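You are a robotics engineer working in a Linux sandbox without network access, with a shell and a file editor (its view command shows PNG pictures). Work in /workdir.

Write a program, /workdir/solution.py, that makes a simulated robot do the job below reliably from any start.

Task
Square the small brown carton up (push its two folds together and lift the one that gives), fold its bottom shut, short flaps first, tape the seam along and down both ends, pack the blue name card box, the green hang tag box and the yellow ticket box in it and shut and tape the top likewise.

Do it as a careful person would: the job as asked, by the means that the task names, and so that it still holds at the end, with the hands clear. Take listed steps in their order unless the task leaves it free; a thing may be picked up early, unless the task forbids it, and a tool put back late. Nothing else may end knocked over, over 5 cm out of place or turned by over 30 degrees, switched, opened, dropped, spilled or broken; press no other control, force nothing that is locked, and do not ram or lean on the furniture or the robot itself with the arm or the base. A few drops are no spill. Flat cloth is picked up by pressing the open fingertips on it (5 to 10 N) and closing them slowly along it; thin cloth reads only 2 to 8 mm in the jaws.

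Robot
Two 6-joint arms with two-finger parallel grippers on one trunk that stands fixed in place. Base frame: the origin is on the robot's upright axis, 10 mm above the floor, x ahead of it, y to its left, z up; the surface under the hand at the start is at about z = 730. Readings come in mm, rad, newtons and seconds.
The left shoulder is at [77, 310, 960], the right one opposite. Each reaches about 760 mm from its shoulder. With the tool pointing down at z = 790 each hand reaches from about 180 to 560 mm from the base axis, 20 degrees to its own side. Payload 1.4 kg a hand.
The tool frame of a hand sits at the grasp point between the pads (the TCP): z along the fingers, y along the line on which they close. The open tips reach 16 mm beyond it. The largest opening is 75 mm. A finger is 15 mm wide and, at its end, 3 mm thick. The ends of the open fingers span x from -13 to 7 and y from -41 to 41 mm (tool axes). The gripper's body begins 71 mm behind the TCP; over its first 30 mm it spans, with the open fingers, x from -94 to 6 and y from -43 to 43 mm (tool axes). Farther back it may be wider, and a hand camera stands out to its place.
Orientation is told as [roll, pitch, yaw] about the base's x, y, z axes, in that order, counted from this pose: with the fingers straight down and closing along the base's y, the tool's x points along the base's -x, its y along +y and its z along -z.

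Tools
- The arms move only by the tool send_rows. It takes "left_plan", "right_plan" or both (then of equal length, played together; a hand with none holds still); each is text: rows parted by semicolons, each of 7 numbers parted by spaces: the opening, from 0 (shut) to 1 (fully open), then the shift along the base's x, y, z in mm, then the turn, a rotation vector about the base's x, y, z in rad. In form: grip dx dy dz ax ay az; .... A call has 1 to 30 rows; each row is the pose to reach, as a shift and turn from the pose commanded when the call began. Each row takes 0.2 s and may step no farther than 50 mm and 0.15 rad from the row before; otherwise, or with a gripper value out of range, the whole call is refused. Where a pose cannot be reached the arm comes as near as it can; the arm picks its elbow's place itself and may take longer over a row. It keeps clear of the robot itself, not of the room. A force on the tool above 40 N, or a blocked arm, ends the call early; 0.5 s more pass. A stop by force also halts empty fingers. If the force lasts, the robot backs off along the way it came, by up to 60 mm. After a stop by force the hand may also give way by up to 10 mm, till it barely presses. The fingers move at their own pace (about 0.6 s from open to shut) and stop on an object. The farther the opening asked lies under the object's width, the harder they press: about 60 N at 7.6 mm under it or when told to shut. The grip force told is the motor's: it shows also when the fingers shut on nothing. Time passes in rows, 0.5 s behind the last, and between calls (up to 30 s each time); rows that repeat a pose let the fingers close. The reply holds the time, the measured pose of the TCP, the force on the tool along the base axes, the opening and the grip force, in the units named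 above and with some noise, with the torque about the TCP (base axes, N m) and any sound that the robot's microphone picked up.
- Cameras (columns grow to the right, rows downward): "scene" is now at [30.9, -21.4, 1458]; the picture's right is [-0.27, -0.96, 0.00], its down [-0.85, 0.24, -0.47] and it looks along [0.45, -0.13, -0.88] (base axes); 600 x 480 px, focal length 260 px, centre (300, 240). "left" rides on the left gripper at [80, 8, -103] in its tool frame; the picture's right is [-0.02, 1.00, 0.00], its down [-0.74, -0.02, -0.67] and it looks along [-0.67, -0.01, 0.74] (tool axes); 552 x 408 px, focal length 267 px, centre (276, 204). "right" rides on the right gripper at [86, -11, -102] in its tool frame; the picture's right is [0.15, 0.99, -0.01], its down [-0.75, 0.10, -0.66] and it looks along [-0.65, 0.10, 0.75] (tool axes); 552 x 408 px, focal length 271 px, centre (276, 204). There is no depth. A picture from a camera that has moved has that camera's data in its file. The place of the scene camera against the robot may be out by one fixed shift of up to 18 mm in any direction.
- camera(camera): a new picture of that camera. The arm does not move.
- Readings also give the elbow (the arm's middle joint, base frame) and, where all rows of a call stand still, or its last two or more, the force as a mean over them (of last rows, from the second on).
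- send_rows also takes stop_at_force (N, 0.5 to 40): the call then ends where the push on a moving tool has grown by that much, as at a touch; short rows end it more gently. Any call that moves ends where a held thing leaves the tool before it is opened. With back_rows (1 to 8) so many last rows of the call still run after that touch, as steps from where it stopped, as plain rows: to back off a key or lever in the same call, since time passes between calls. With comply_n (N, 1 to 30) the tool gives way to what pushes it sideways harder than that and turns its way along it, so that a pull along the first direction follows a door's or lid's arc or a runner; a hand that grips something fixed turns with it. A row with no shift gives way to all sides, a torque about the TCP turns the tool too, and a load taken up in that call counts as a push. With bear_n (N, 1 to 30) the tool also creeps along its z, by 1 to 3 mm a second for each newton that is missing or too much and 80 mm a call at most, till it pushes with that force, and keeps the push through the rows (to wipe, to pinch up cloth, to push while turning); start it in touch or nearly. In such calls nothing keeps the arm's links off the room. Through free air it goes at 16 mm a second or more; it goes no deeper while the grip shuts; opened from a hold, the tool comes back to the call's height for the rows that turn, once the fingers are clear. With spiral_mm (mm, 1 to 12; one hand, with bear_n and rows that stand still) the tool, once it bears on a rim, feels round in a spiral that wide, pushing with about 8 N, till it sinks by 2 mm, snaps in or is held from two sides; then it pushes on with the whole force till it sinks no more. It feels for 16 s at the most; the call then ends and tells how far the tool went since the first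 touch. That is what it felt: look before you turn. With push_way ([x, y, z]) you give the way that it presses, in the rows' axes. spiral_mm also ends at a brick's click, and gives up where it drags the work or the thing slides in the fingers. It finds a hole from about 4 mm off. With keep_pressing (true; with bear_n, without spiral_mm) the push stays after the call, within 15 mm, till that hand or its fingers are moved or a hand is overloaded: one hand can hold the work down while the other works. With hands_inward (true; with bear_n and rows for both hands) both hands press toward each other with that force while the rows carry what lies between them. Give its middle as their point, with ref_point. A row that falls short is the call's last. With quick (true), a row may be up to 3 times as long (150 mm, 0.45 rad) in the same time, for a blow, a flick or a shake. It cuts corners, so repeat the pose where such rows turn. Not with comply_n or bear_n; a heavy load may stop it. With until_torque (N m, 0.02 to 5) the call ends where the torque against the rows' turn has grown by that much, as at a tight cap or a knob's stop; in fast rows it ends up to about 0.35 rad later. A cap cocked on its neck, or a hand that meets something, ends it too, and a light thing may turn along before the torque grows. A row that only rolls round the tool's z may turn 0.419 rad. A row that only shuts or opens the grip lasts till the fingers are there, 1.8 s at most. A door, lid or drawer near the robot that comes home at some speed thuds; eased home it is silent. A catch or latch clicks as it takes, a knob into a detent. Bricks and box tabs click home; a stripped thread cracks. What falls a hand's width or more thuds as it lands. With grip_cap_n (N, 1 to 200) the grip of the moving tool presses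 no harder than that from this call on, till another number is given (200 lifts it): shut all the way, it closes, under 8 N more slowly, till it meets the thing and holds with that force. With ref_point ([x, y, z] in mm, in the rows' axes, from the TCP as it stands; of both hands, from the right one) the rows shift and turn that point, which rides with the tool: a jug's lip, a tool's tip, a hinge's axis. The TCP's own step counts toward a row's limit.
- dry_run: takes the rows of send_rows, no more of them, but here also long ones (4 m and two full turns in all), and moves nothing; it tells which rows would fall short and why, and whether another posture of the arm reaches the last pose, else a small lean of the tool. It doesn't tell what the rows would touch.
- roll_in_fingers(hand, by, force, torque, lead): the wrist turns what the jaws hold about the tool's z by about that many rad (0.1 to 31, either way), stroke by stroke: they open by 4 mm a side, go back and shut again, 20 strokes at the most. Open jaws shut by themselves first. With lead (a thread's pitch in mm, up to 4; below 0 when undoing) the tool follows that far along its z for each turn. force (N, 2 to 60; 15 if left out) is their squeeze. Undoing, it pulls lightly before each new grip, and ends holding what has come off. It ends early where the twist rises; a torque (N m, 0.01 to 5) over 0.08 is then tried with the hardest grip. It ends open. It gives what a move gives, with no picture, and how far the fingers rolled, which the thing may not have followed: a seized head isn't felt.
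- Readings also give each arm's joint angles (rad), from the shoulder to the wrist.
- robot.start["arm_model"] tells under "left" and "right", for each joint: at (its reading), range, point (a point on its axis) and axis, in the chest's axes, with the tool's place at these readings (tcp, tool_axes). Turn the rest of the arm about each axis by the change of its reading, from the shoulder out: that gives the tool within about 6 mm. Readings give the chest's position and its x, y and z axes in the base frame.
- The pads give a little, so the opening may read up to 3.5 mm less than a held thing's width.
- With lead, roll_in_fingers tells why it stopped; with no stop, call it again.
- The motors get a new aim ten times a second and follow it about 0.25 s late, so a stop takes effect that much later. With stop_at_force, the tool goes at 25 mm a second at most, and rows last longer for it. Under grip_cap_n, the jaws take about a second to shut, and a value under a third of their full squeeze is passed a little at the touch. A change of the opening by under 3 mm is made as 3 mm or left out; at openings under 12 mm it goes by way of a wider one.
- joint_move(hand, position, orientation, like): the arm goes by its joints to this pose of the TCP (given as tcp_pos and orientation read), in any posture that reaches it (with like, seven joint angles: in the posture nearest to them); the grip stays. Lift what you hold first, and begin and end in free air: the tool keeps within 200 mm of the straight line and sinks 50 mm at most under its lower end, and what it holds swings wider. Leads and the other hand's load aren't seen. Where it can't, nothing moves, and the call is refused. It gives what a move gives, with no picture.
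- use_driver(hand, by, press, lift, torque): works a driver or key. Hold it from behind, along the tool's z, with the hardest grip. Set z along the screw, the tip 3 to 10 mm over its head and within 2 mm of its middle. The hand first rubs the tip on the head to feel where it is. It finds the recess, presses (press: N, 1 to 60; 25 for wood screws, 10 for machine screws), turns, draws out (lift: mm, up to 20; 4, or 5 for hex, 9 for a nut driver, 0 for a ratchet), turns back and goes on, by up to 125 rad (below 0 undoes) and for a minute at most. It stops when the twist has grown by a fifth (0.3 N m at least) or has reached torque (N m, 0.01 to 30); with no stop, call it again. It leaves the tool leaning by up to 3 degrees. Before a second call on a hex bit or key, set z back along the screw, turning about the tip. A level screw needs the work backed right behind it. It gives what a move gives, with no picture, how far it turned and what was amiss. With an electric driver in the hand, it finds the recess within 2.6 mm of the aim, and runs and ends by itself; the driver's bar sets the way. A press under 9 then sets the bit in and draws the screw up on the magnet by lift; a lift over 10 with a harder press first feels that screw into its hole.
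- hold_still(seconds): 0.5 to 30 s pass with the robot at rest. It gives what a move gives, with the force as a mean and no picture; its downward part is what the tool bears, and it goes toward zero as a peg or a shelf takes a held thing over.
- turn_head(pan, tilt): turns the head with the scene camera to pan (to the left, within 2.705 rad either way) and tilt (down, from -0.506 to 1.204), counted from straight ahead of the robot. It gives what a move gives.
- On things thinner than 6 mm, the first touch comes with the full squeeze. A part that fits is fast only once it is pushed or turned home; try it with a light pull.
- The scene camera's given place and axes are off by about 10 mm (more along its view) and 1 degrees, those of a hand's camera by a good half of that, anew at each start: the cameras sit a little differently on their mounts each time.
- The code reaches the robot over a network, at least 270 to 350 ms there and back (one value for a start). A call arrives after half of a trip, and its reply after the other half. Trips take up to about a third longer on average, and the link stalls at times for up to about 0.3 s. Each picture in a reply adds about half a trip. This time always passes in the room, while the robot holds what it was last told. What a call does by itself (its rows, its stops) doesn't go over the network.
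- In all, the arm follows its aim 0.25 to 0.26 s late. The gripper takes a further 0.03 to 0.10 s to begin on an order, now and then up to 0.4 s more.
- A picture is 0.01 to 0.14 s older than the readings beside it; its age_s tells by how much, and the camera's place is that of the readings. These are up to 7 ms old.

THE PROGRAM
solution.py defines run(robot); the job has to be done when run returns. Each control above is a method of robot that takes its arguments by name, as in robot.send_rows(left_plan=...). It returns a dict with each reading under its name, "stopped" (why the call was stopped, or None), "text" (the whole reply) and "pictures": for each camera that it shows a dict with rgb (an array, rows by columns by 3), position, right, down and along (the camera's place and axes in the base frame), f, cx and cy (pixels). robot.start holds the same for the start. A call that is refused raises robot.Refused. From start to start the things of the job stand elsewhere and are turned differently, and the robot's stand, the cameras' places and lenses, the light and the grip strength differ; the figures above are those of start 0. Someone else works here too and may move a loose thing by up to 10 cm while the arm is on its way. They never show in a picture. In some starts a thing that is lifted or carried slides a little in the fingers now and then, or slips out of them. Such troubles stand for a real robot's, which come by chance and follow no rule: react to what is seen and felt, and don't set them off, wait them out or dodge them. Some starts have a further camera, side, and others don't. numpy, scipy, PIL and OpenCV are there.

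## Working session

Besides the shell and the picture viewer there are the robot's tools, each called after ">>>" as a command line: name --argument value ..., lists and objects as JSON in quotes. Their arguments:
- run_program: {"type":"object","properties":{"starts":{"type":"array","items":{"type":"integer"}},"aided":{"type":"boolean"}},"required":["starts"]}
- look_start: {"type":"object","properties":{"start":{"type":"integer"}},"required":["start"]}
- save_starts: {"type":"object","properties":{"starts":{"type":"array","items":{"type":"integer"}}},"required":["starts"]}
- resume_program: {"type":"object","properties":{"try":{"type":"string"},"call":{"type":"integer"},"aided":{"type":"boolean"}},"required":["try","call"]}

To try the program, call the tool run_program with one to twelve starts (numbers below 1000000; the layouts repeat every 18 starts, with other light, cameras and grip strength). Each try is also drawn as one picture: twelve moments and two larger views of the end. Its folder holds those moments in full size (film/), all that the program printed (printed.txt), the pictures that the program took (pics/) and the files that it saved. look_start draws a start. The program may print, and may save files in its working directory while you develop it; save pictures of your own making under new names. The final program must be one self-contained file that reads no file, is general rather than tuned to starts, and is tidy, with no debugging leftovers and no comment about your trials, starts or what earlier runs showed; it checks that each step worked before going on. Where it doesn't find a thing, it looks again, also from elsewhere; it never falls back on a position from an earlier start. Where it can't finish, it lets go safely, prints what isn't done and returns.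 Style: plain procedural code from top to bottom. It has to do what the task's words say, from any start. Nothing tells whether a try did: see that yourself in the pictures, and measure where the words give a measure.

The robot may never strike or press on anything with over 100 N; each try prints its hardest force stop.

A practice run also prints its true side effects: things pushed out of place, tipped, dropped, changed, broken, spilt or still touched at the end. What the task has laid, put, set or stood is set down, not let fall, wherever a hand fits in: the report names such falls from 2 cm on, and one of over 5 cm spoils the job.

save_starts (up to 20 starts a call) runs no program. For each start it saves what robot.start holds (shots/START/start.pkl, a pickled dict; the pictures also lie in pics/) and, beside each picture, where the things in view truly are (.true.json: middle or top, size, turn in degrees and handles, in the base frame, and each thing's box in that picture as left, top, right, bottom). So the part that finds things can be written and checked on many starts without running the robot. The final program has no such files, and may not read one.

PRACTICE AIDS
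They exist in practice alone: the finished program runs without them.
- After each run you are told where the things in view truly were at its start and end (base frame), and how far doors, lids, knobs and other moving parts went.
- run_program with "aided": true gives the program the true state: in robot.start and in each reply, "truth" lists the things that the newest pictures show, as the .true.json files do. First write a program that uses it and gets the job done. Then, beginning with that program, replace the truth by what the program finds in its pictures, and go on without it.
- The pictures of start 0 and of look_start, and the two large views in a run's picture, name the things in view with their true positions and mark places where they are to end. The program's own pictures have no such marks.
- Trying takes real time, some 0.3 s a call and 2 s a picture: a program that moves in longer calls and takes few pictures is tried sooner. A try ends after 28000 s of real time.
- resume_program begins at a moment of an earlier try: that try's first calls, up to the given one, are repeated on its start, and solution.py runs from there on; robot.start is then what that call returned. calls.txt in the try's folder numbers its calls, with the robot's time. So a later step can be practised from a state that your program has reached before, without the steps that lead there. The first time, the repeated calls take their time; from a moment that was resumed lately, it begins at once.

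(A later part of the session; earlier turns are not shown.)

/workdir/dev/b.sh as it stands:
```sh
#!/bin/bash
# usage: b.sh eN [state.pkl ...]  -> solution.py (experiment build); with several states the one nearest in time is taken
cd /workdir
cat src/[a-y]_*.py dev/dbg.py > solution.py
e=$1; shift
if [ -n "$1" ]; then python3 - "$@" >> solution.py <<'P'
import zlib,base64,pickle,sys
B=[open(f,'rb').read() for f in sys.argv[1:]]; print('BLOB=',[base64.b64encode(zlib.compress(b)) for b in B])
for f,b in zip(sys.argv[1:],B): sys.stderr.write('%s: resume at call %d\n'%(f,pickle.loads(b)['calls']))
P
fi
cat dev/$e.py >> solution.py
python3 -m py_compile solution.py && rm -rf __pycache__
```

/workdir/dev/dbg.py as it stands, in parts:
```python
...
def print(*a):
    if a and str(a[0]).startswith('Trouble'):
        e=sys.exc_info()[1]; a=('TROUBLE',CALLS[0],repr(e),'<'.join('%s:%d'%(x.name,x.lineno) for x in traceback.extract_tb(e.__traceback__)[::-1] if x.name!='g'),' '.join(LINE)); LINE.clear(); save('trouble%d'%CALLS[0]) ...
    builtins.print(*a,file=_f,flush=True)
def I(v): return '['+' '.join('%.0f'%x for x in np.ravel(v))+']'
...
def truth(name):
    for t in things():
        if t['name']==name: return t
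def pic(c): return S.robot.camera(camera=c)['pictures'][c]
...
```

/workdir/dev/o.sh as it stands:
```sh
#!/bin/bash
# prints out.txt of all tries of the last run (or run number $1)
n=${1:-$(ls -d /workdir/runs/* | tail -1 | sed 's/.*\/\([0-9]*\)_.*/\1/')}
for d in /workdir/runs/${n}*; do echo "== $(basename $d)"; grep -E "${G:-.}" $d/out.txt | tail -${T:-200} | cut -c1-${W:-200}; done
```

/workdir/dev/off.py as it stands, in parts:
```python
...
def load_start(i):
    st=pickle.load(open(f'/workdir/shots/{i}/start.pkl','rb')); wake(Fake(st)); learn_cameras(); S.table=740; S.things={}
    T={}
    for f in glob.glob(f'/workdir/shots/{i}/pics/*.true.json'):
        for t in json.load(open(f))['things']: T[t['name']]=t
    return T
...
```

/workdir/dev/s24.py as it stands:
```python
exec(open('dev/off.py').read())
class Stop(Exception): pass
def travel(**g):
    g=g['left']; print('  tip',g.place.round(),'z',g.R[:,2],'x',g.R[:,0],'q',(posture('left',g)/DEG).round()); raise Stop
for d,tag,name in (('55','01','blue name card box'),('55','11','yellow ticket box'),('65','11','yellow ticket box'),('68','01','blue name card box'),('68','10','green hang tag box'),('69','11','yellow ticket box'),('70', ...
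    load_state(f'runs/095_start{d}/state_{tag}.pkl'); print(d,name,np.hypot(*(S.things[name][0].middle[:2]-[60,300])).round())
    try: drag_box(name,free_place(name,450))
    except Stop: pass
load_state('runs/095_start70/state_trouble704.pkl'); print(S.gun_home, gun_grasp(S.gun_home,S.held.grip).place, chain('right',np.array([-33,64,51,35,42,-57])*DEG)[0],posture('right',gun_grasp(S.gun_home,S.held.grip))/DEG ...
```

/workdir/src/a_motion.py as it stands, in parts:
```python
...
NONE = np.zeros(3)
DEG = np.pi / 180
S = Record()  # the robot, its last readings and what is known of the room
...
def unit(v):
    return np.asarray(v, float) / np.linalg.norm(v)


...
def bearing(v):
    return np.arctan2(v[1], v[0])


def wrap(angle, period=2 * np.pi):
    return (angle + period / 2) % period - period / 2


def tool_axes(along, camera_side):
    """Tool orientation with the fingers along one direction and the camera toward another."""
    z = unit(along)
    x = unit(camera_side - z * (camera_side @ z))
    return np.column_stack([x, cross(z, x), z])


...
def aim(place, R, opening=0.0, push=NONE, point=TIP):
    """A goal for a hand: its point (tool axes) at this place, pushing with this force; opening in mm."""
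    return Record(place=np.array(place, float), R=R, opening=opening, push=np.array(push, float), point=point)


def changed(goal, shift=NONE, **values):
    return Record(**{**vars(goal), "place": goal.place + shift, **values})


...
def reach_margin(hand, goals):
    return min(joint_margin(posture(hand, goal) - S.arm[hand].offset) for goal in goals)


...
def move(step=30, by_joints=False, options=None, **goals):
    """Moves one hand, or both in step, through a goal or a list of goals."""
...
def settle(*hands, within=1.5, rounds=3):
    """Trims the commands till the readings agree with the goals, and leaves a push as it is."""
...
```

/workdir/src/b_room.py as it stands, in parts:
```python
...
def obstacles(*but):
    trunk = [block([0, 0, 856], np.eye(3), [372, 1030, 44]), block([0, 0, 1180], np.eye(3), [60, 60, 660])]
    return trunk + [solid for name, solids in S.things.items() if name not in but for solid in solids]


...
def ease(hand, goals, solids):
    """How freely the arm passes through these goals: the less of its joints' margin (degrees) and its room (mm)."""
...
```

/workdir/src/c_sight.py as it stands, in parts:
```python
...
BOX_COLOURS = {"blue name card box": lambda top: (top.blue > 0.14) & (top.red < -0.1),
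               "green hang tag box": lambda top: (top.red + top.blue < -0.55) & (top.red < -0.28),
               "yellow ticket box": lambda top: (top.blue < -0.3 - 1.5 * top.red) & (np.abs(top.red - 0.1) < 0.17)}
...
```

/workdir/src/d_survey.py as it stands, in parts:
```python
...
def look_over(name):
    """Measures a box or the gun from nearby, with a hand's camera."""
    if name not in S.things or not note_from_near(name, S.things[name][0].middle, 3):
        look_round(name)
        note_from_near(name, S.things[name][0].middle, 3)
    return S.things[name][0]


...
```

```bash
cd /workdir && cat dev/dbg.py; cat dev/e44.py
```

```text
# ---- debug layer (development only)
import builtins, pickle, copy, sys, time as _time
np.set_printoptions(precision=2,suppress=True,linewidth=200)
_f=open('out.txt','w'); VERB=[0]; CALLS=[0]
import traceback
def print(*a):
    if a and str(a[0]).startswith('Trouble'):
        e=sys.exc_info()[1]; a=('TROUBLE',CALLS[0],repr(e),'<'.join('%s:%d'%(x.name,x.lineno) for x in traceback.extract_tb(e.__traceback__)[::-1] if x.name!='g'),' '.join(LINE)); LINE.clear(); save('trouble%d'%CALLS[0]); pic('scene')
    builtins.print(*a,file=_f,flush=True)
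def I(v): return '['+' '.join('%.0f'%x for x in np.ravel(v))+']'
class Spy:
    def __init__(s,r): s.r=r; s.start=r.start; s.Refused=r.Refused; s.truth=r.start.get('truth')
    def __getattr__(s,n):
        def f(**k):
            try: o=getattr(s.r,n)(**k)
            except s.Refused as e: print('REFUSED',n,e); raise
            finally: CALLS[0]+=1
            s.truth=o.get('truth',s.truth)
            if n=='joint_move': print('RELAX',CALLS[0],k['hand'],caller())
            return o
        return f
def caller():
    f=sys._getframe(2); o=[]
    while f and len(o)<2:
        if f.f_code.co_name not in('move','play','<module>','g','<genexpr>','relax','go'): o.append(f.f_code.co_name)
        f=f.f_back
    return '<'.join(o)
def things():
    T=S.robot.truth; return (T['things'] if isinstance(T,dict) else T) or []
def truth(name):
    for t in things():
        if t['name']==name: return t
def pic(c): return S.robot.camera(camera=c)['pictures'][c]
def state():
    o=[]
    for t in things():
        n=t['name']
        if 'now' in t and 'carton' in n:
            if abs(t['now'])>1.5 and n[-4:]=='flap' and not (abs(t['now']-90)<1.5 and 'bottom' in n and S.carton.taped): o.append(''.join(w[0] for w in n.split()[3:5])+'=%.0f'%t['now'])
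            elif n.endswith('back wall'): o.append('sh=%.0f'%(180-t['now']))
            elif n.endswith('left wall'): o.append('sh=%.0f'%t['now'])
        elif n=='small brown carton': o.append('C%s y%.0f t%.0f'%(I(t['centre']),t['yaw'],t['tilt']))
    return ' '.join(sorted(set(o)))
def angles(tag='',*cams):
    for c in cams if S.robot.truth else (): pic(c)
    print('##',CALLS[0],tag,state())
def hook(name,after=None,before=None):
    f=globals()[name]
    def g(*a,**k):
        if before: before(*a,**k)
        r=f(*a,**k)
        if after: after(r,*a,**k)
        return r
    globals()[name]=g
def _(ok,paths,**o):
    ex=[l for l in S.last_text.split('\n') if not l.startswith(('left_','right_','time_s','chest','head','left joints','right joints')) and 'stops so far' not in l and l.strip('heard: ip,')]
    if not ok or ex: print('NOTE',CALLS[0],caller(),[x.replace('approached as far as the arm can','').replace('the commanded pose is now the measured one','').replace('(the readings are from after the stop)','') for x in ex],*[I(joints_for(h,*S.arm[h].command)/DEG) for h in paths if not ok])
    for h,p in paths.items():
        g=p[-1]; m=[np.minimum(q-LOW,HIGH-q) for q in (posture(h,x)-S.arm[h].offset for x in p)]; m=np.min(m,0)
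        if m.min()<0.01: print('LIMIT',CALLS[0],caller(),h,I(m/DEG))
        if VERB[0]: print('  ',CALLS[0],h[0],I(g.place),'err',(where(h,g.point)-g.place).round(1),'F',I(felt(h)))
hook('play',_)
def save(tag):
    pickle.dump({k:v for k,v in vars(S).items() if k not in('robot',)}|{'calls':CALLS[0]},open('state_%s.pkl'%tag,'wb'))
def restore(robot,blob):
    import base64,zlib
    D=[pickle.loads(zlib.decompress(base64.b64decode(b))) for b in blob]; t=robot.hold_still(seconds=0.5)['time_s'] if len(D)>1 else 0
    d=min(D,key=lambda d: abs(t-2-d['now']['time_s'])); CALLS[0]+=d.pop('calls'); vars(S).update(d); S.robot=robot; S.heard=""
    [vars(c).setdefault('cast',1) for c in S.camera.values()]; vars(S).setdefault('gun_moved',False); [vars(a).setdefault('unsure',False) for a in S.arm.values()]
    if isinstance(getattr(S,'taping',0),Record): S.taping.swivel=0; S.taping=[S.taping,choose_taping_place(98)]
def steps(first=None,last=99):
    for i,(n,f) in list(enumerate(STEPS))[getattr(S,'step',0) if first is None else first:last+1]:
        S.step=i; save('%02d'%i); print('STEP',i,n,'call',CALLS[0],'t',S.now['time_s'],'cpu %.0f'%_time.process_time())
        if not carry_out(n,f): raise Failed(n)
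    S.step=i+1; save('%02d'%S.step); print('DONE','call',CALLS[0],'t',S.now['time_s'])
def run(robot):
    import traceback
    robot=Spy(robot); _s=robot.send_rows
    def send_rows(**k): o=_s(**k); S.last_text=o['text']; return o
    robot.send_rows=send_rows
    try:
        if 'BLOB' in globals(): restore(robot,BLOB)
        else: wake(robot); learn_cameras(); expect_room()
        main(robot)
    except Exception as e:
        print('FAILED',CALLS[0],repr(e),'<'.join('%s:%d'%(x.name,x.lineno) for x in traceback.extract_tb(e.__traceback__)[::-1] if x.name!='g')); save('crash')
        for c in ('scene','left','right'): pic(c)
        angles('crash '+' '.join(LINE))
_easiest=easiest
def easiest(hand,plans,*t):
    plans=list(plans); p=_easiest(hand,plans,*t); e=ease(hand,p,obstacles(*t))
    if e<8: print('   easiest',caller(),hand,'%.0f'%e)
    return p
def snap(tag,v,c):
    im=cv2.resize(v.rgb.astype(np.uint8),None,fx=2,fy=2,interpolation=cv2.INTER_CUBIC)
    for s in panels(c):
        for p in project(v,corners(s)): cv2.circle(im,tuple(np.round(p*2+.5).astype(int)),1,(255,0,0),-1)
    x,y=(2*project(v,c.place+(S.table+100)*Z)).astype(int)
    cv2.imwrite('see_%03d_%s.png'%(CALLS[0],tag),im[max(0,y-170):y+170,max(0,x-220):x+220,::-1])
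SEEN={}
hook('look',lambda v,n: SEEN.__setitem__(n,v))
def stance_name(c): return [n for n in ('LYING','BOTTOM_UP','ON_END','TOP_UP') if np.allclose(globals()[n],c.stance)]
def _(c,*a,**k):
    print('SEE',CALLS[0],*stance_name(c),I(c.place[:2]),'yaw %.0f sh %.0f'%(c.yaw/DEG,c.shear/DEG),'%.2f'%refit_carton([SEEN['scene']],c,radii=(2,))[1],I(c.flaps[upper_end()]/DEG) if 'flaps' in k else '','|',state()); snap('c',SEEN['scene'],c)
hook('locate_carton',_)
hook('inspect_carton',lambda v,h: print('INSPECT',I(S.carton.place[:2]),I(carton_values(S.carton)[2:]/DEG),'|',state(),inside()))
def inside():
    c=truth('small brown carton inside')
    if not c: return ''
    a=heading(wrap(c['yaw']*DEG+np.pi/2,np.pi)); A=np.c_[a,cross(Z,a),Z]; o=np.array(c.get('centre',c.get('top')))
    return ' '.join('%s%s y%.0f t%.0f'%(n[0],I((t['centre']-o)@A),wrap(t['yaw']-c['yaw'],180),t['tilt']) for n in BOX_COLOURS for t in [truth(n)] if t and n not in S.things)
SHARE=[0]
hook('fit',lambda r,*a,**k: SHARE.__setitem__(0,r[1]))
def _(ok,v,n,rough):
    t=truth(n); k=S.things.get(n); p,y=(S.gun[:2],S.gun[2]) if ok and n=='tape gun' else (k[0].middle[:2],bearing(k[0].R[:,0])) if ok else (rough[:2],rough[2]) if rough is not None else (np.zeros(2),0)
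    t=t or truth('red '+n)
    if v.name!='scene' or not ok: print('  meas',CALLS[0],v.name[0],n.split()[0],'ok' if ok else 'NO','%.2f'%SHARE[0],I(p),'%.0f'%(y/DEG),*(['off',I(p-t['centre'][:2]),'%.0f'%wrap(y/DEG-t['yaw'],180),'t%.0f'%t['tilt']] if t else []))
hook('measure',_)
hook('calibrate',lambda r,*a: print('CAL %.2f'%r,'table %.1f'%S.table,*[I(S.arm[h].offset/DEG*10)+I(S.arm[h].shift) for h in HANDS]))
hook('choose_taping_place',lambda s,h: print('T',I(s.place[:2]),I([s.yaw/DEG,s.swivel/DEG])))
hook('drag_box',before=lambda n,s: print('DRAG',CALLS[0],n,I(S.things[n][0].middle[:2]),I(s.middle[:2])))
hook('take_box',lambda r,n,g: print('TAKE',CALLS[0],n.split()[0],r,S.now['left_width']))
hook('pick_gun',lambda r,g: (print('GUN',CALLS[0],g,S.now['right_width']),save('gun%d'%S.step)))
hook('seen_inside',lambda r,v,n: print('INSIDE',n,r))
for _n in ('search','spread_long_flaps','tip_on_end','raise_fold','carry_carton','bend_long_flap'): hook(_n,before=lambda *a,n=_n: print(n.upper(),CALLS[0]))
def _(r,paths,**k): angles('pushed %s %s'%(r,' '.join(I(where(h,S.arm[h].goal.point)-S.arm[h].goal.place)+I(felt(h)) for h in paths)),'scene')
hook('push_through',_)
hook('hold_long_flaps',lambda r: save('held%d'%S.step))
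def felt(hand):
    """force that the tip exerts, from joint deflection (friction not removed)"""
    q=read_joints(hand); L=chain(hand,q); tau=(joints_for(hand,*S.arm[hand].command)-q)*STIFFNESS; p=L[0]+L[1]@S.arm[hand].goal.point
    J=np.array([torques(L,e,p) for e in np.eye(3)]).T; w=1/((FRICTION+LOAD_FRICTION*np.abs(own_weight(L)))*STIFFNESS)
    return np.linalg.lstsq(J*w[:,None],tau*w,rcond=None)[0]
def gun_slip():
    t=truth('red tape gun'); p,R=true_pose('right')
    return I((t['centre']-(p+R@(S.held.roller-S.held.axes@ROLLER)))) if t else ''
LINE=[]
def rep(tag):
    A=np.column_stack([S.seam.way,cross(Z,S.seam.way),Z]); o=S.carton.place+(S.table+SEAM_HEIGHT[upper_end()])*Z
    LINE.append(tag+','.join('%.0f'%x for x in ((where('right',S.held.roller)-o)@A)[::2])+S.heard.replace('heard: ','').replace(', ','').replace('rip','R').replace('snap','S'))
def flush(tag): print('  '+tag,CALLS[0],' '.join(LINE),'|',state(),gun_slip()); LINE.clear()
hook('roll',lambda r,*t,**k: k.get('force',6)>0 and rep('f' if k.get('force',6)<3 else ''))
hook('cut_tape',lambda r,t: flush('cut'))
hook('land',lambda r,*a: flush('land %s'%r)); hook('tape_top',lambda r,*a: flush('top'))
hook('shut_and_tape',lambda r: S.robot.truth and ends()); STEPS=[(n,globals().get(getattr(f,'__name__',''),f)) for n,f in STEPS]
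def ends():
    c=S.carton; u=heading(wrap(c.yaw,np.pi)); h=165 if upper_end()==BOTTOM else 98; ims=[]
    for sgn in (1,-1):
        t=c.place+sgn*113*u+(S.table+h-20)*Z; solids=obstacles(); oa=laden_at('right')
        def goal(v): 
            R=chain('left',[-0.5,0,np.pi/2,*v[:3]])[1]; d=unit(R@S.camera['left'].axes@[v[3],v[4],1]); return aim(t-v[5]*d,R,OPEN,point=S.camera['left'].place),d
        def score(v):
            g,d=goal(v); q=posture('left',g); return min(0,joint_margin(q)-0.1)*10+min(0,clearance('left',q,OPEN,solids,oa)-25)/10-sgn*d@u+min(0,-d[2]-0.5)*2
        v=best_by_trial(score,[0,-1.4,-2,-.8,-.6,130],[2.6,1.4,2,.8,-.1,260]); g,d=goal(v); print(d,score(v))
        travel(left=goal_at('left',posture('left',g),OPEN)); w=look('left'); side=cross(Z,u)
        for o,a,n in ((t+20*Z-sgn*125*u,sgn*u,125),(t+20*Z,-Z,100)):
            A,B=np.meshgrid(np.arange(0,n,.4),np.arange(-60,60,.4)); im=sample(w.rgb,project(w,o+A[...,None]*a+B[...,None]*side)); ims.append(im*170/np.percentile(im,95))
    cv2.imwrite('ends_%d.png'%CALLS[0],np.clip(np.hstack([ims[1][:,::-1],ims[0][:,::-1],ims[2],ims[3]]),0,255).astype(np.uint8)[...,::-1]); park('left')
def _(r,c,hinge,a):
    v=SEEN['scene']; u=heading(c.yaw); o=carton_with(c,shear=a,place=hinge-(LENGTH-WIDTH*np.cos(a))/2*u); t=carton_with(o,shear=FLAT,stance=turn(-a*WIDTH/(LENGTH+WIDTH)*Y)@LYING)
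    print('GIVES',CALLS[0],r,'%.2f %.2f'%(refit_carton([v],o,leeway(0.03))[1],refit_carton([v],t)[1]),'span %.1f'%np.linalg.norm(where('left')-where('right',TIP+[0,-12,0])),'z',I([where('left')[2]-S.table,where('right',TIP+[0,-12,0])[2]-hinge[2]]),state())
hook('fold_gives',_)
hook('check_carton',lambda r: print('  check',CALLS[0],caller().split('<')[-1],'%.2f %.0f'%S.checked))
hook('taped_share',lambda r: print('TAPED %.2f'%r))
hook('push_through',lambda r,*a,**k: print('  extra',caller().split('<')[-1],np.array(getattr(S,'extra',0))))
def main(robot):
    global raise_fold
    f=raise_fold; H=[1.0,14.0]
    def raise_fold(c,h,m): return f(c,H.pop(0) if H else h,m)
    steps(3,4)
```

```bash
cd /workdir && sed -i "s/load_state(f'runs\/095_start{d}\/state_{tag}.pkl'); print/load_state(f'runs\/095_start{d}\/state_{tag}.pkl'); vars(S).setdefault('zone',[]); print/" dev/s24.py && python3 dev/s24.py; for s in 55 65 68 69; do echo == $s; grep -E "DRAG|NOTE.*drag|easiest.*drag" runs/095_start$s/out.txt | cut -c1-220 | head -8; done
```

```text
55 blue name card box 610.0
  tip [667. 176. 802.] z [ 0.71  0.   -0.71] x [-0.71  0.   -0.71] q [-13.  57.  68.  11.   9. -10.]
55 yellow ticket box 675.0
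  tip [666.   5. 802.] z [ 0.58 -0.58 -0.57] x [-0.41  0.41 -0.82] q [-21.  66.  56.   5. -19.  14.]
65 yellow ticket box 639.0
  tip [667.  61. 808.] z [ 0.58 -0.58 -0.57] x [-0.41  0.41 -0.82] q [-16.  62.  63.   4. -23.  17.]
68 blue name card box 590.0
  tip [541. -49. 813.] z [ 0.29 -0.5  -0.82] x [-0.41  0.71 -0.57] q [-34.  56.  60.  31. -15.  22.]
68 green hang tag box 661.0
  tip [673.  22. 813.] z [ 0.58 -0.58 -0.57] x [-0.41  0.41 -0.82] q [-20.  62.  61.   5. -20.  15.]
69 yellow ticket box 706.0
  tip [ 626. -120.  809.] z [ 0.41 -0.71 -0.57] x [-0.29  0.5  -0.82] q [-32.  85.  15.  28. -23.  17.]
70 green hang tag box 578.0
  tip [650. 282. 814.] z [ 0.57  0.   -0.82] x [-0.82  0.   -0.57] q [-2. 54. 64. 26.  1. -2.]
[ 630.09 -501.23    0.52] [ 576.12 -551.83  776.97] [ 604.67 -553.81  822.15] [-33.27  67.4   53.78  35.25  38.29 -54.85]
== 55
DRAG 41 blue name card box [661 184] [566 240]
DRAG 450 yellow ticket box [671 14] [506 240]
DRAG 457 yellow ticket box [671 17] [506 240]
DRAG 465 yellow ticket box [671 17] [506 240]
DRAG 473 yellow ticket box [671 16] [506 240]
DRAG 481 yellow ticket box [671 16] [506 240]
DRAG 488 yellow ticket box [671 16] [506 240]
DRAG 495 yellow ticket box [671 16] [506 240]
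== 65
DRAG 415 yellow ticket box [653 71] [506 240]
DRAG 422 yellow ticket box [656 72] [506 240]
DRAG 430 yellow ticket box [656 72] [506 240]
DRAG 435 yellow ticket box [656 72] [506 240]
DRAG 441 yellow ticket box [656 72] [506 240]
DRAG 448 yellow ticket box [659 71] [506 240]
DRAG 453 yellow ticket box [655 71] [506 240]
DRAG 458 yellow ticket box [657 72] [506 240]
== 68
DRAG 39 blue name card box [530 -47] [530 240]
DRAG 395 green hang tag box [656 29] [518 228]
DRAG 402 green hang tag box [653 37] [518 228]
DRAG 408 green hang tag box [651 38] [518 228]
DRAG 415 green hang tag box [651 38] [518 228]
DRAG 423 green hang tag box [628 63] [518 228]
DRAG 429 green hang tag box [627 65] [518 228]
DRAG 435 green hang tag box [625 67] [518 228]
== 69
DRAG 369 blue name card box [357 175] [362 240]
DRAG 433 yellow ticket box [632 -117] [506 240]
   easiest drag_box<move_box left -4
DRAG 449 yellow ticket box [633 -117] [506 240]
   easiest drag_box<move_box left -3
DRAG 466 yellow ticket box [626 -114] [506 240]
   easiest drag_box<move_box left 3
DRAG 471 yellow ticket box [626 -113] [506 240]
```

```bash
cd /workdir && ls shots | sort -n | tr '\n' ' '; cat > dev/s25.py <<'E'
exec(open('dev/off.py').read())
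import os
for i in sorted(map(int,os.listdir('shots')),key=lambda i:(i%18,i)):
    T=load_start(i); o=[]
    for n in BOX_COLOURS:
        if n in T:
            c=np.array(T[n]['centre']); v=c[:2]-[60,300]
            o.append('%s(%4.0f,%4.0f) L%3.0f R%3.0f a%3.0f'%(n[0],c[0],c[1],np.hypot(*v),np.hypot(*(c[:2]-[60,-300])),wrap(T[n]['yaw']-bearing(v)/DEG,180)))
        else: o.append(n[0]+' '*26)
    g=T.get('red tape gun')
    print('%2d %3d'%(i%18,i),' '.join(o),'gun',*(['(%4.0f,%4.0f) R%3.0f y%4.0f'%(*g['centre'][:2],np.hypot(*(np.array(g['centre'][:2])-[60,-300])),g['yaw'])] if g else []))
E
python3 dev/s25.py
```

```text
0 1 2 3 4 5 6 7 8 9 10 11 12 13 14 15 16 17  0   0 b( 371,  41) L405 R462 a 87 g( 456, 264) L398 R689 a  2 y( 503,  59) L504 R570 a 58 gun
 1   1 b( 674, 186) L624 R783 a 49 g( 417,  88) L415 R527 a-84 y( 682,  11) L686 R695 a -9 gun
 2   2 b( 359,  54) L387 R463 a 33 g( 301, 190) L265 R546 a-73 y( 467, 122) L444 R586 a  9 gun
 3   3 b( 524, 152) L487 R648 a-69 g( 353, 124) L342 R515 a-45 y( 678, 163) L633 R772 a 69 gun
 4   4 b( 216, 116) L241 R444 a -6 g( 467, 128) L442 R591 a 48 y( 349, 198) L306 R576 a-10 gun
 5   5 b( 534, 209) L483 R696 a 19 g( 350,  74) L368 R473 a 34 y( 378, 202) L333 R594 a 15 gun
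 6   6 b( 452,  46) L467 R523 a-48 g( 290, 114) L296 R474 a  7 y( 610, 116) L580 R690 a 19 gun
 7   7 b( 475,   6) L509 R516 a 30 g( 491, 162) L453 R632 a  7 y( 642, 138) L604 R728 a 60 gun
 8   8 b( 249, 232) L201 R565 a 85 g( 436,  98) L427 R548 a-57 y( 439, 277) L380 R690 a 14 gun
 9   9 b( 612, -72) L666 R597 a-31 g( 375, -29) L455 R416 a-48 y( 490, -11) L531 R518 a-61 gun
10  10 b( 427, 174) L388 R599 a 86 g( 230, 212) L191 R539 a 59 y( 344, 302) L284 R666 a-26 gun
11  11 b( 357,  25) L405 R440 a 19 g( 495,  44) L505 R555 a 66 y( 656,  61) L642 R697 a 90 gun ( 457,-535) R461 y  -6
12  12 b( 439, -74) L532 R441 a-36 g( 573,  32) L579 R611 a 16 y( 445,  60) L454 R527 a -2 gun ( 365,-610) R435 y  34
13  13 b( 500, -56) L566 R503 a 22 g( 214, 105) L248 R433 a 83 y( 347,  18) L402 R428 a-79 gun ( 385,-640) R470 y  32
14  14 b( 530, -48) L585 R533 a-68 g( 654,  31) L652 R680 a 68 y( 401,  11) L447 R462 a-40 gun
15  15 b( 346,  56) L376 R457 a 71 g( 474, -10) L517 R505 a-73 y( 631,-115) L706 R600 a-15 gun ( 438,-609) R488 y -27
16  16 b( 404,  37) L433 R482 a 33 g( 636,  88) L614 R694 a 77 y( 509, 126) L482 R619 a-67 gun
17  17 b( 386, 140) L363 R548 a  1 g( 501,  28) L518 R550 a-87 y( 602,  82) L584 R663 a-31 gun ( 483,-583) R509 y  52
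```

```bash
cd /workdir && cat > dev/e45.py <<'E'
def main(robot):
    name=[n for n in BOX_COLOURS if n in S.things][0]
    for tilt in (55,51,48,45):
        box=look_over(name); out=unit((box.middle-[60,300,0])*[1,1,0]); shift=-15*out; way=-out
        top=box.middle+box.half[2]*Z-8*out
        R=tool_axes(np.sin(tilt*DEG)*out-np.cos(tilt*DEG)*Z,-out)
        above,touch,end=plan=[aim(top+s,R,20) for s in (30*Z,NONE,shift*1.5)]
        print('tilt',tilt,'ease %.1f'%ease('left',plan,obstacles(name)),'reach %.1f'%(reach_margin('left',plan)/DEG),I(truth(name)['centre']))
        travel(left=above); settle('left',within=2)
        VERB[0]=1
        move(8,left=[touch,changed(touch,push=-9*Z)]); pic('left')
        move(8,left=[changed(end,push=3*way-9*Z)]); pic('left')
        print('   now',I(truth(name)['centre']))
        move(8,left=[end,changed(end,30*Z)])
        VERB[0]=0
E
dev/b.sh e45 runs/095_start55/state_11.pkl runs/095_start65/state_11.pkl
```

```text
runs/095_start55/state_11.pkl: resume at call 447
runs/095_start65/state_11.pkl: resume at call 412
```

>>> resume_program --try "095_start55" --call 447 --aided true

```text
start 55: the program ran to its end; ended at 1238 s after 44 calls; force stops 0; side effects: none; picture: runs/096_start55/film.png
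truly, at the start (base frame, mm): blue name card box middle [674.0, 186.0, 747.0], turned -142.0 degrees; small brown carton inside top [379.0, -122.0, 805.0], turned -74.0 degrees; green hang tag box middle [417.0, 88.0, 747.0], turned -115.0 degrees; yellow ticket box middle [682.0, 11.0, 747.0], turned 146.0 degrees; small brown carton left bottom flap middle [331.0, -94.0, 740.0], turned to 0.0 degrees (shut 90.0, open 0.0); small brown carton front bottom flap middle [339.0, -134.0, 733.0], turned to 0.0 degrees (shut 90.0, open 0.0); small brown carton back bottom flap middle [378.0, -268.0, 742.0], turned to 0.0 degrees (shut 90.0, open 0.0); small brown carton left wall middle [405.0, -72.0, 740.0], turned to 2.0 degrees (shut 90.0, open 0.0); small brown carton back wall middle [456.0, -245.0, 742.0], turned to 178.0 degrees (shut 90.0, open 0.0); small brown carton left top flap middle [480.0, -50.0, 740.0], turned to 0.0 degrees (shut 90.0, open 0.0); small brown carton front top flap middle [495.0, -87.0, 733.0], turned to 0.0 degrees (shut 90.0, open 0.0); small brown carton back top flap middle [534.0, -222.0, 742.0], turned to 0.0 degrees (shut 90.0, open 0.0); pink sample pad middle [356.0, 848.0, 747.0], turned -87.0 degrees; purple sample pad middle [441.0, 852.0, 747.0], turned -87.0 degrees; pad rest middle [483.0, 854.0, 738.0], turned -87.0 degrees; green sample pad middle [525.0, 856.0, 747.0], turned -87.0 degrees
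truly, at the end (base frame, mm): small brown carton middle [487.0, 22.0, 779.0], turned -90.0 degrees; blue name card box middle [456.0, 18.0, 755.0], turned 90.0 degrees; yellow ticket box middle [668.0, 17.0, 747.0], turned 146.0 degrees; small brown carton front top flap middle [487.0, 22.0, 860.0], turned to -0.6 degrees (shut 90.0, open 0.0); small brown carton left bottom flap middle [416.0, 96.0, 737.0], turned to 89.9 degrees (shut 90.0, open 0.0); small brown carton left wall middle [415.0, 132.0, 779.0], turned to 88.2 degrees (shut 90.0, open 0.0); small brown carton left top flap middle [415.0, 131.0, 856.0], turned to 1.2 degrees (shut 90.0, open 0.0); small brown carton right bottom flap middle [414.0, -56.0, 737.0], turned to 89.9 degrees (shut 90.0, open 0.0); small brown carton right wall middle [415.0, -92.0, 779.0], turned to 88.2 degrees (shut 90.0, open 0.0); small brown carton right top flap middle [415.0, -92.0, 856.0], turned to 0.3 degrees (shut 90.0, open 0.0); leaflet middle [873.0, -154.0, 864.0], turned -88.0 degrees; small brown carton back wall middle [343.0, 18.0, 779.0], turned to 91.8 degrees (shut 90.0, open 0.0); small brown carton back top flap middle [342.0, 18.0, 860.0], turned to -1.4 degrees (shut 90.0, open 0.0); red tape gun middle [539.0, -535.0, 761.0], turned 36.0 degrees
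truly, parts that move: small brown carton left bottom flap turns from 90 (shut) to 0 (open) degrees: 0 at the start, -1.3 to 159.6 on the way, 89.9 at the end; small brown carton front bottom flap turns from 90 (shut) to 0 (open) degrees: 0 at the start, -4.6 to 90.4 on the way, 90.2 at the end; small brown carton back bottom flap turns from 90 (shut) to 0 (open) degrees: 0 at the start, -2.4 to 90.4 on the way, 90.2 at the end; small brown carton left wall turns from 90 (shut) to 0 (open) degrees: 2 at the start, 2 to 135 on the way, 88.2 at the end; small brown carton back wall turns from 90 (shut) to 0 (open) degrees: 178 at the start, 45 to 178 on the way, 91.8 at the end; small brown carton left top flap turns from 90 (shut) to 0 (open) degrees: 0 at the start, -2 to 5.6 on the way, 1.2 at the end; small brown carton front top flap turns from 90 (shut) to 0 (open) degrees: 0 at the start, -2.1 to 2.6 on the way, -0.6 at the end; small brown carton back top flap turns from 90 (shut) to 0 (open) degrees: 0 at the start, -1.8 to 7.3 on the way, -1.4 at the end
```

```bash
cd /workdir && dev/o.sh
```

```text
== 096_start55
  meas 451 l yellow ok 0.82 [670 15] 146 off [-12 4] 0 t0
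tilt 55 ease 6.3 reach 27.0 [682 11 747]
   456 l [663 18 771] err [-4.6  1.4 -6.6] F [3 -1 -10]
   458 l [643 27 771] err [-7.7  3.9 -6.3] F [-1 1 -8]
   now [682 11 747]
   460 l [643 27 801] err [0.3 2.9 1.7] F [-5 2 4]
  meas 462 l yellow ok 0.90 [671 13] 146 off [-11 2] 0 t0
tilt 51 ease 19.3 reach 19.3 [682 11 747]
   467 l [664 17 771] err [-2.7  0.9 -6.6] F [1 -1 -10]
   469 l [643 26 771] err [-7.   2.4 -6.6] F [-1 0 -9]
   now [682 11 747]
   471 l [643 26 801] err [ 3.5 -1.9  2.8] F [-5 3 5]
  meas 473 l yellow ok 0.86 [671 14] 146 off [-11 3] 0 t0
tilt 48 ease 13.7 reach 13.7 [682 11 747]
   478 l [664 18 771] err [-4.7  1.6 -6.6] F [2 -1 -10]
   480 l [643 27 771] err [-9.2  3.4 -6.3] F [0 -0 -10]
   now [682 11 747]
   482 l [643 27 801] err [ 2.2 -0.9  3.8] F [-3 2 4]
  meas 484 l yellow ok 0.88 [670 15] 147 off [-12 4] 1 t0
tilt 45 ease 8.1 reach 8.1 [682 11 747]
   487 l [663 18 771] err [-5.3  1.5 -7.2] F [-0 0 -8]
   489 l [643 28 771] err [-4.4  1.6 -6.2] F [-2 1 -8]
   now [668 17 747]
   491 l [643 28 801] err [ 3.  -0.9  2.1] F [-3 1 3]
```

```bash
cd /workdir && awk '/STEP 9/,0' runs/095_start54/out.txt | cut -c1-200 | head -40; grep -n -A62 "^def box_at" src/c_sight.py; grep -n -E "^BOX_|^MAP|^def inland|^def find_table|^def in_sight" -A7 src/c_sight.py | head -70
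```

```text
STEP 9 packing the blue name card box call 572 t 1293.2 cpu 43
  meas 574 l blue ok 0.78 [321 320] 5 off [-5 -1] -1 t0
  meas 576 l blue ok 0.90 [324 325] 5 off [-2 4] -1 t0
TAKE 581 blue True 57.1
NOTE 582 travel<pack_box ['stopped in row 8 (left hand): the held thing left the tool; '] [-8 16 95 51 -5 23]
  check 585 pack 0.74 4
INSPECT [414 27] [270 87 90 88 90 88 -0 1 1 1] | C[488 28 777] y-89 t90 sh=88 b[4 237 47] y76 t0
INSIDE blue name card box False
  meas 598 l blue NO 0.24 [422 252] 168 off [6 -13] 1 t0
  meas 600 l blue NO 0.12 [419 273] 168 off [3 8] 1 t0
  meas 602 l blue NO 0.20 [425 279] 162 off [9 14] -5 t0
   easiest pack_box<pack left -11
   easiest move_box<pack_box left -13
DRAG 602 blue name card box [436 283] [422 372]
   easiest drag_box<move_box left 1
NOTE 607 drag_box<move_box ['stopped in row 11 (left hand): the force on the tool passed its limit at 41 N ; '] [-4 26 110 30 -7 17]
  meas 609 l blue NO 0.07 [413 243] 138 off [25 -45] -33 t37
  meas 611 l blue NO 0.19 [398 276] 150 off [10 -12] -21 t37
  meas 613 l blue ok 0.57 [382 303] 4 off [-6 15] 13 t37
  meas 615 l blue NO 0.12 [382 303] 4 off [6 17] 9 t29
TAKE 615 blue False 74.8
  meas 617 l blue NO 0.08 [371 270] 156 off [-5 -16] -19 t29
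  meas 619 l blue NO 0.17 [392 282] 174 off [16 -4] -1 t29
  meas 621 l blue NO 0.13 [374 300] 6 off [-2 14] 11 t29
  meas 625 l blue NO 0.10 [368 273] 162 off [-8 -13] -13 t29
  meas 627 l blue NO 0.26 [392 285] 174 off [16 -1] -1 t29
  meas 629 l blue NO 0.08 [380 303] 6 off [4 17] 11 t29
  meas 631 l blue NO 0.02 [379 295] 8 off [3 9] 13 t29
TAKE 631 blue False 74.8
  meas 633 l blue NO 0.17 [368 273] 156 off [-8 -13] -19 t29
  meas 635 l blue NO 0.29 [371 288] 174 off [-5 2] -1 t29
  meas 637 l blue NO 0.07 [380 303] 6 off [4 17] 11 t29
  meas 641 l blue NO 0.13 [377 267] 156 off [1 -19] -19 t29
  meas 643 l blue NO 0.20 [371 288] 174 off [-5 2] -1 t29
  meas 645 l blue NO 0.05 [380 303] 6 off [4 17] 11 t29
  meas 647 l blue NO 0.08 [380 294] 7 off [4 8] 12 t29
TAKE 647 blue False 74.8
  meas 649 l blue NO 0.14 [368 273] 162 off [-8 -13] -13 t29
  meas 651 l blue NO 0.28 [371 288] 174 off [-5 2] -1 t29
  meas 653 l blue NO 0.10 [380 303] 6 off [4 17] 11 t29
410:def box_at(values):
411-    return block([values[0], values[1], S.table + values[5] / 2], turn(values[2] * Z), values[3:])
412-
413-
414-def spot_box(view, name):
415-    """Roughly where the view has this box on the table: x, y and turn."""
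416-    top = top_view(view, S.table + 28)
417-    colour = top.seen & BOX_COLOURS[name](top)
418-    lid, label = patch(-50, 50, -30, 30), patch(-38, 38, -19, 19)
419-    white = top.seen & (np.abs(top.red) < 0.1) & (np.abs(top.blue) < 0.2) & ~is_table(top)
420-    score, middle, yaw = best_place([(colour, lambda x, y: lid(x, y) & ~label(x, y), 60),
421-                                     ((colour | white) - 1.0 * is_table(top), lid, 60)],
422-                                    np.arange(0, 180, 6) * DEG,
423-                                    (S.inland > 0) & (ndimage.uniform_filter(1.0 * colour, 33) > 0.04))
424-    return np.r_[middle[:2], yaw] if score > 0.4 else None
425-
426-
427-def refit_box(views, values, radii, size=BOX_SIZE):
428-    return fit(views, lambda v: [box_at(v)], np.r_[values[:3], size], np.r_[15, 15, 0.15, size / 19], radii, unlike_table)
429-
430-
431-def fit_tumbled_box(view, name):
432-    """Fits a box that may stand on any face. If it is on edge, its y points away from the coloured lid."""
433-    top = top_view(view, S.table + 35)
434-    amount = ndimage.gaussian_filter(1.0 * (top.seen & BOX_COLOURS[name](top)), 8) * (S.inland > 0)
435-    if amount.max() < 0.15:
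436-        return None, 0
437-    place = MAP[np.unravel_index(amount.argmax(), amount.shape)]
438-    values, share = max((refit_box([view], np.r_[place, yaw * DEG], (30, 22, 16, 10, 6, 4, 3, 2), BOX_SIZE[order])
439-                         for order in ([0, 1, 2], [0, 2, 1], [1, 2, 0]) for yaw in range(0, 180, 20)),
440-                        key=lambda found: found[1])
441-    box = box_at(values)
442-    halves = box.middle + np.array([[[x, y, box.half[2]] for x in range(-20, 21, 5)] for y in (-9, 9)]) @ box.R.T
443-    values[2] += np.pi * BOX_COLOURS[name](colours(sample(view.rgb, project(view, halves)))).sum(1).argmax()
444-    return values, share
445-
446-
447-# ---------------------------------------------------------------- the tape gun
448-# Gun axes: x from the handle to the roller, z along the roller. It lies on its side, z up.
449-
450-GUN_HEIGHT = 29.0
451-HANDLE = block([-89.5, -17, 0], np.eye(3), [124, 22, 28])
452-ROLL, ROLL_RADIUS, TAPE_WIDTH = np.array([38.0, 9, 0]), 53.0, 48.0
453-ROLLER, ROLLER_RADIUS = np.array([141.5, -50.5, 0]), 12.0
454-
455-
456-def redness(view):
457-    if not hasattr(view, "redness"):
458-        rgb = cv2.GaussianBlur(view.rgb, (0, 0), 0.7) / S.grey + 4
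459-        view.redness = np.clip(np.log(rgb[..., 0] / rgb[..., 1]), -0.1, 0.5)
460-    return view.redness
461-
462-
463-def gun_parts(place, R):
464-    """The handle, and the roll as a polygon."""
465-    across = 2 * ROLL_RADIUS * np.array([np.cos(np.pi / 16), np.sin(np.pi / 16)]) * 1.01
466-    roll = [block(place + R @ ROLL, R @ turn(k * np.pi / 8 * Z), [*across, TAPE_WIDTH]) for k in range(8)]
467-    return [block(place + R @ HANDLE.middle, R @ HANDLE.R, 2 * HANDLE.half), *roll]
468-
469-
470-def gun_lying(values):
471-    return np.r_[values[:2], S.table + GUN_HEIGHT], turn(values[2] * Z)
472-
13:def in_sight(view, points, margin=6):
14-    """Which points lie in the picture and are not hidden by the robot."""
15-    pixels = project(view, points)
16-    rays = points - view.place
17-    length = np.linalg.norm(rays, axis=-1)
18-    seen = (rays @ view.axes[:, 2] > 40) & (pixels > 3).all(-1) & (pixels < np.array(view.rgb.shape[1::-1]) - 4).all(-1)
19-    for ball in np.vstack(view.arms):
20-        d = ball[:3] - view.place
--
173:MAP = np.stack(np.meshgrid(np.arange(110, 960, CELL), np.arange(-900, 620, CELL), indexing="ij"), -1)
174-
175-
176-def colours(rgb, seen=True):
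177-    """Red and blue against green (logs, grey is 0) and brightness."""
178-    rgb = rgb / S.grey + 2
179-    return Record(red=np.log(rgb[..., 0] / rgb[..., 1]), blue=np.log(rgb[..., 2] / rgb[..., 1]), light=rgb[..., 1],
180-                  seen=seen)
--
189:def inland(points):
190-    """How far these points lie inside the table's edge."""
191-    cells = np.clip(np.round((points[..., :2] - MAP[0, 0]) / CELL).astype(int), 0, np.array(MAP.shape[:2]) - 1)
192-    return S.inland[cells[..., 0], cells[..., 1]]
193-
194-
195-def best_place(layers, yaws, allowed=True):
196-    """Where a pattern fits best. layers: pairs of a map and a function that gives the pattern's weight at (x, y)."""
--
230:def find_table(view):
231-    """Takes grey from the robot's base plate, then finds the table's top and the leaflet that stands on it."""
232-    plate = np.array([[[x, y, 866] for x in (90, 110, 130) for y in (-130, -90, 60, 100)]], float)
233-    S.grey = np.median(sample(view.rgb, project(view, plate))[0], 0)
234-    S.grey /= S.grey[1]
235-    top = top_view(view, S.table)
236-    parts, count = ndimage.label(ndimage.binary_opening(is_table(top), iterations=3))
237-    if not count:
--
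392:BOX_SIZE = np.array([97.0, 57.5, 34.5])
393:BOX_COLOURS = {"blue name card box": lambda top: (top.blue > 0.14) & (top.red < -0.1),
394-               "green hang tag box": lambda top: (top.red + top.blue < -0.55) & (top.red < -0.28),
395-               "yellow ticket box": lambda top: (top.blue < -0.3 - 1.5 * top.red) & (np.abs(top.red - 0.1) < 0.17)}
396-
397-
398-def unlike_table(view):
399-    """Zero on the table, lit or in shadow, and high on all else."""
400-    if not hasattr(view, "unlike_table"):
```

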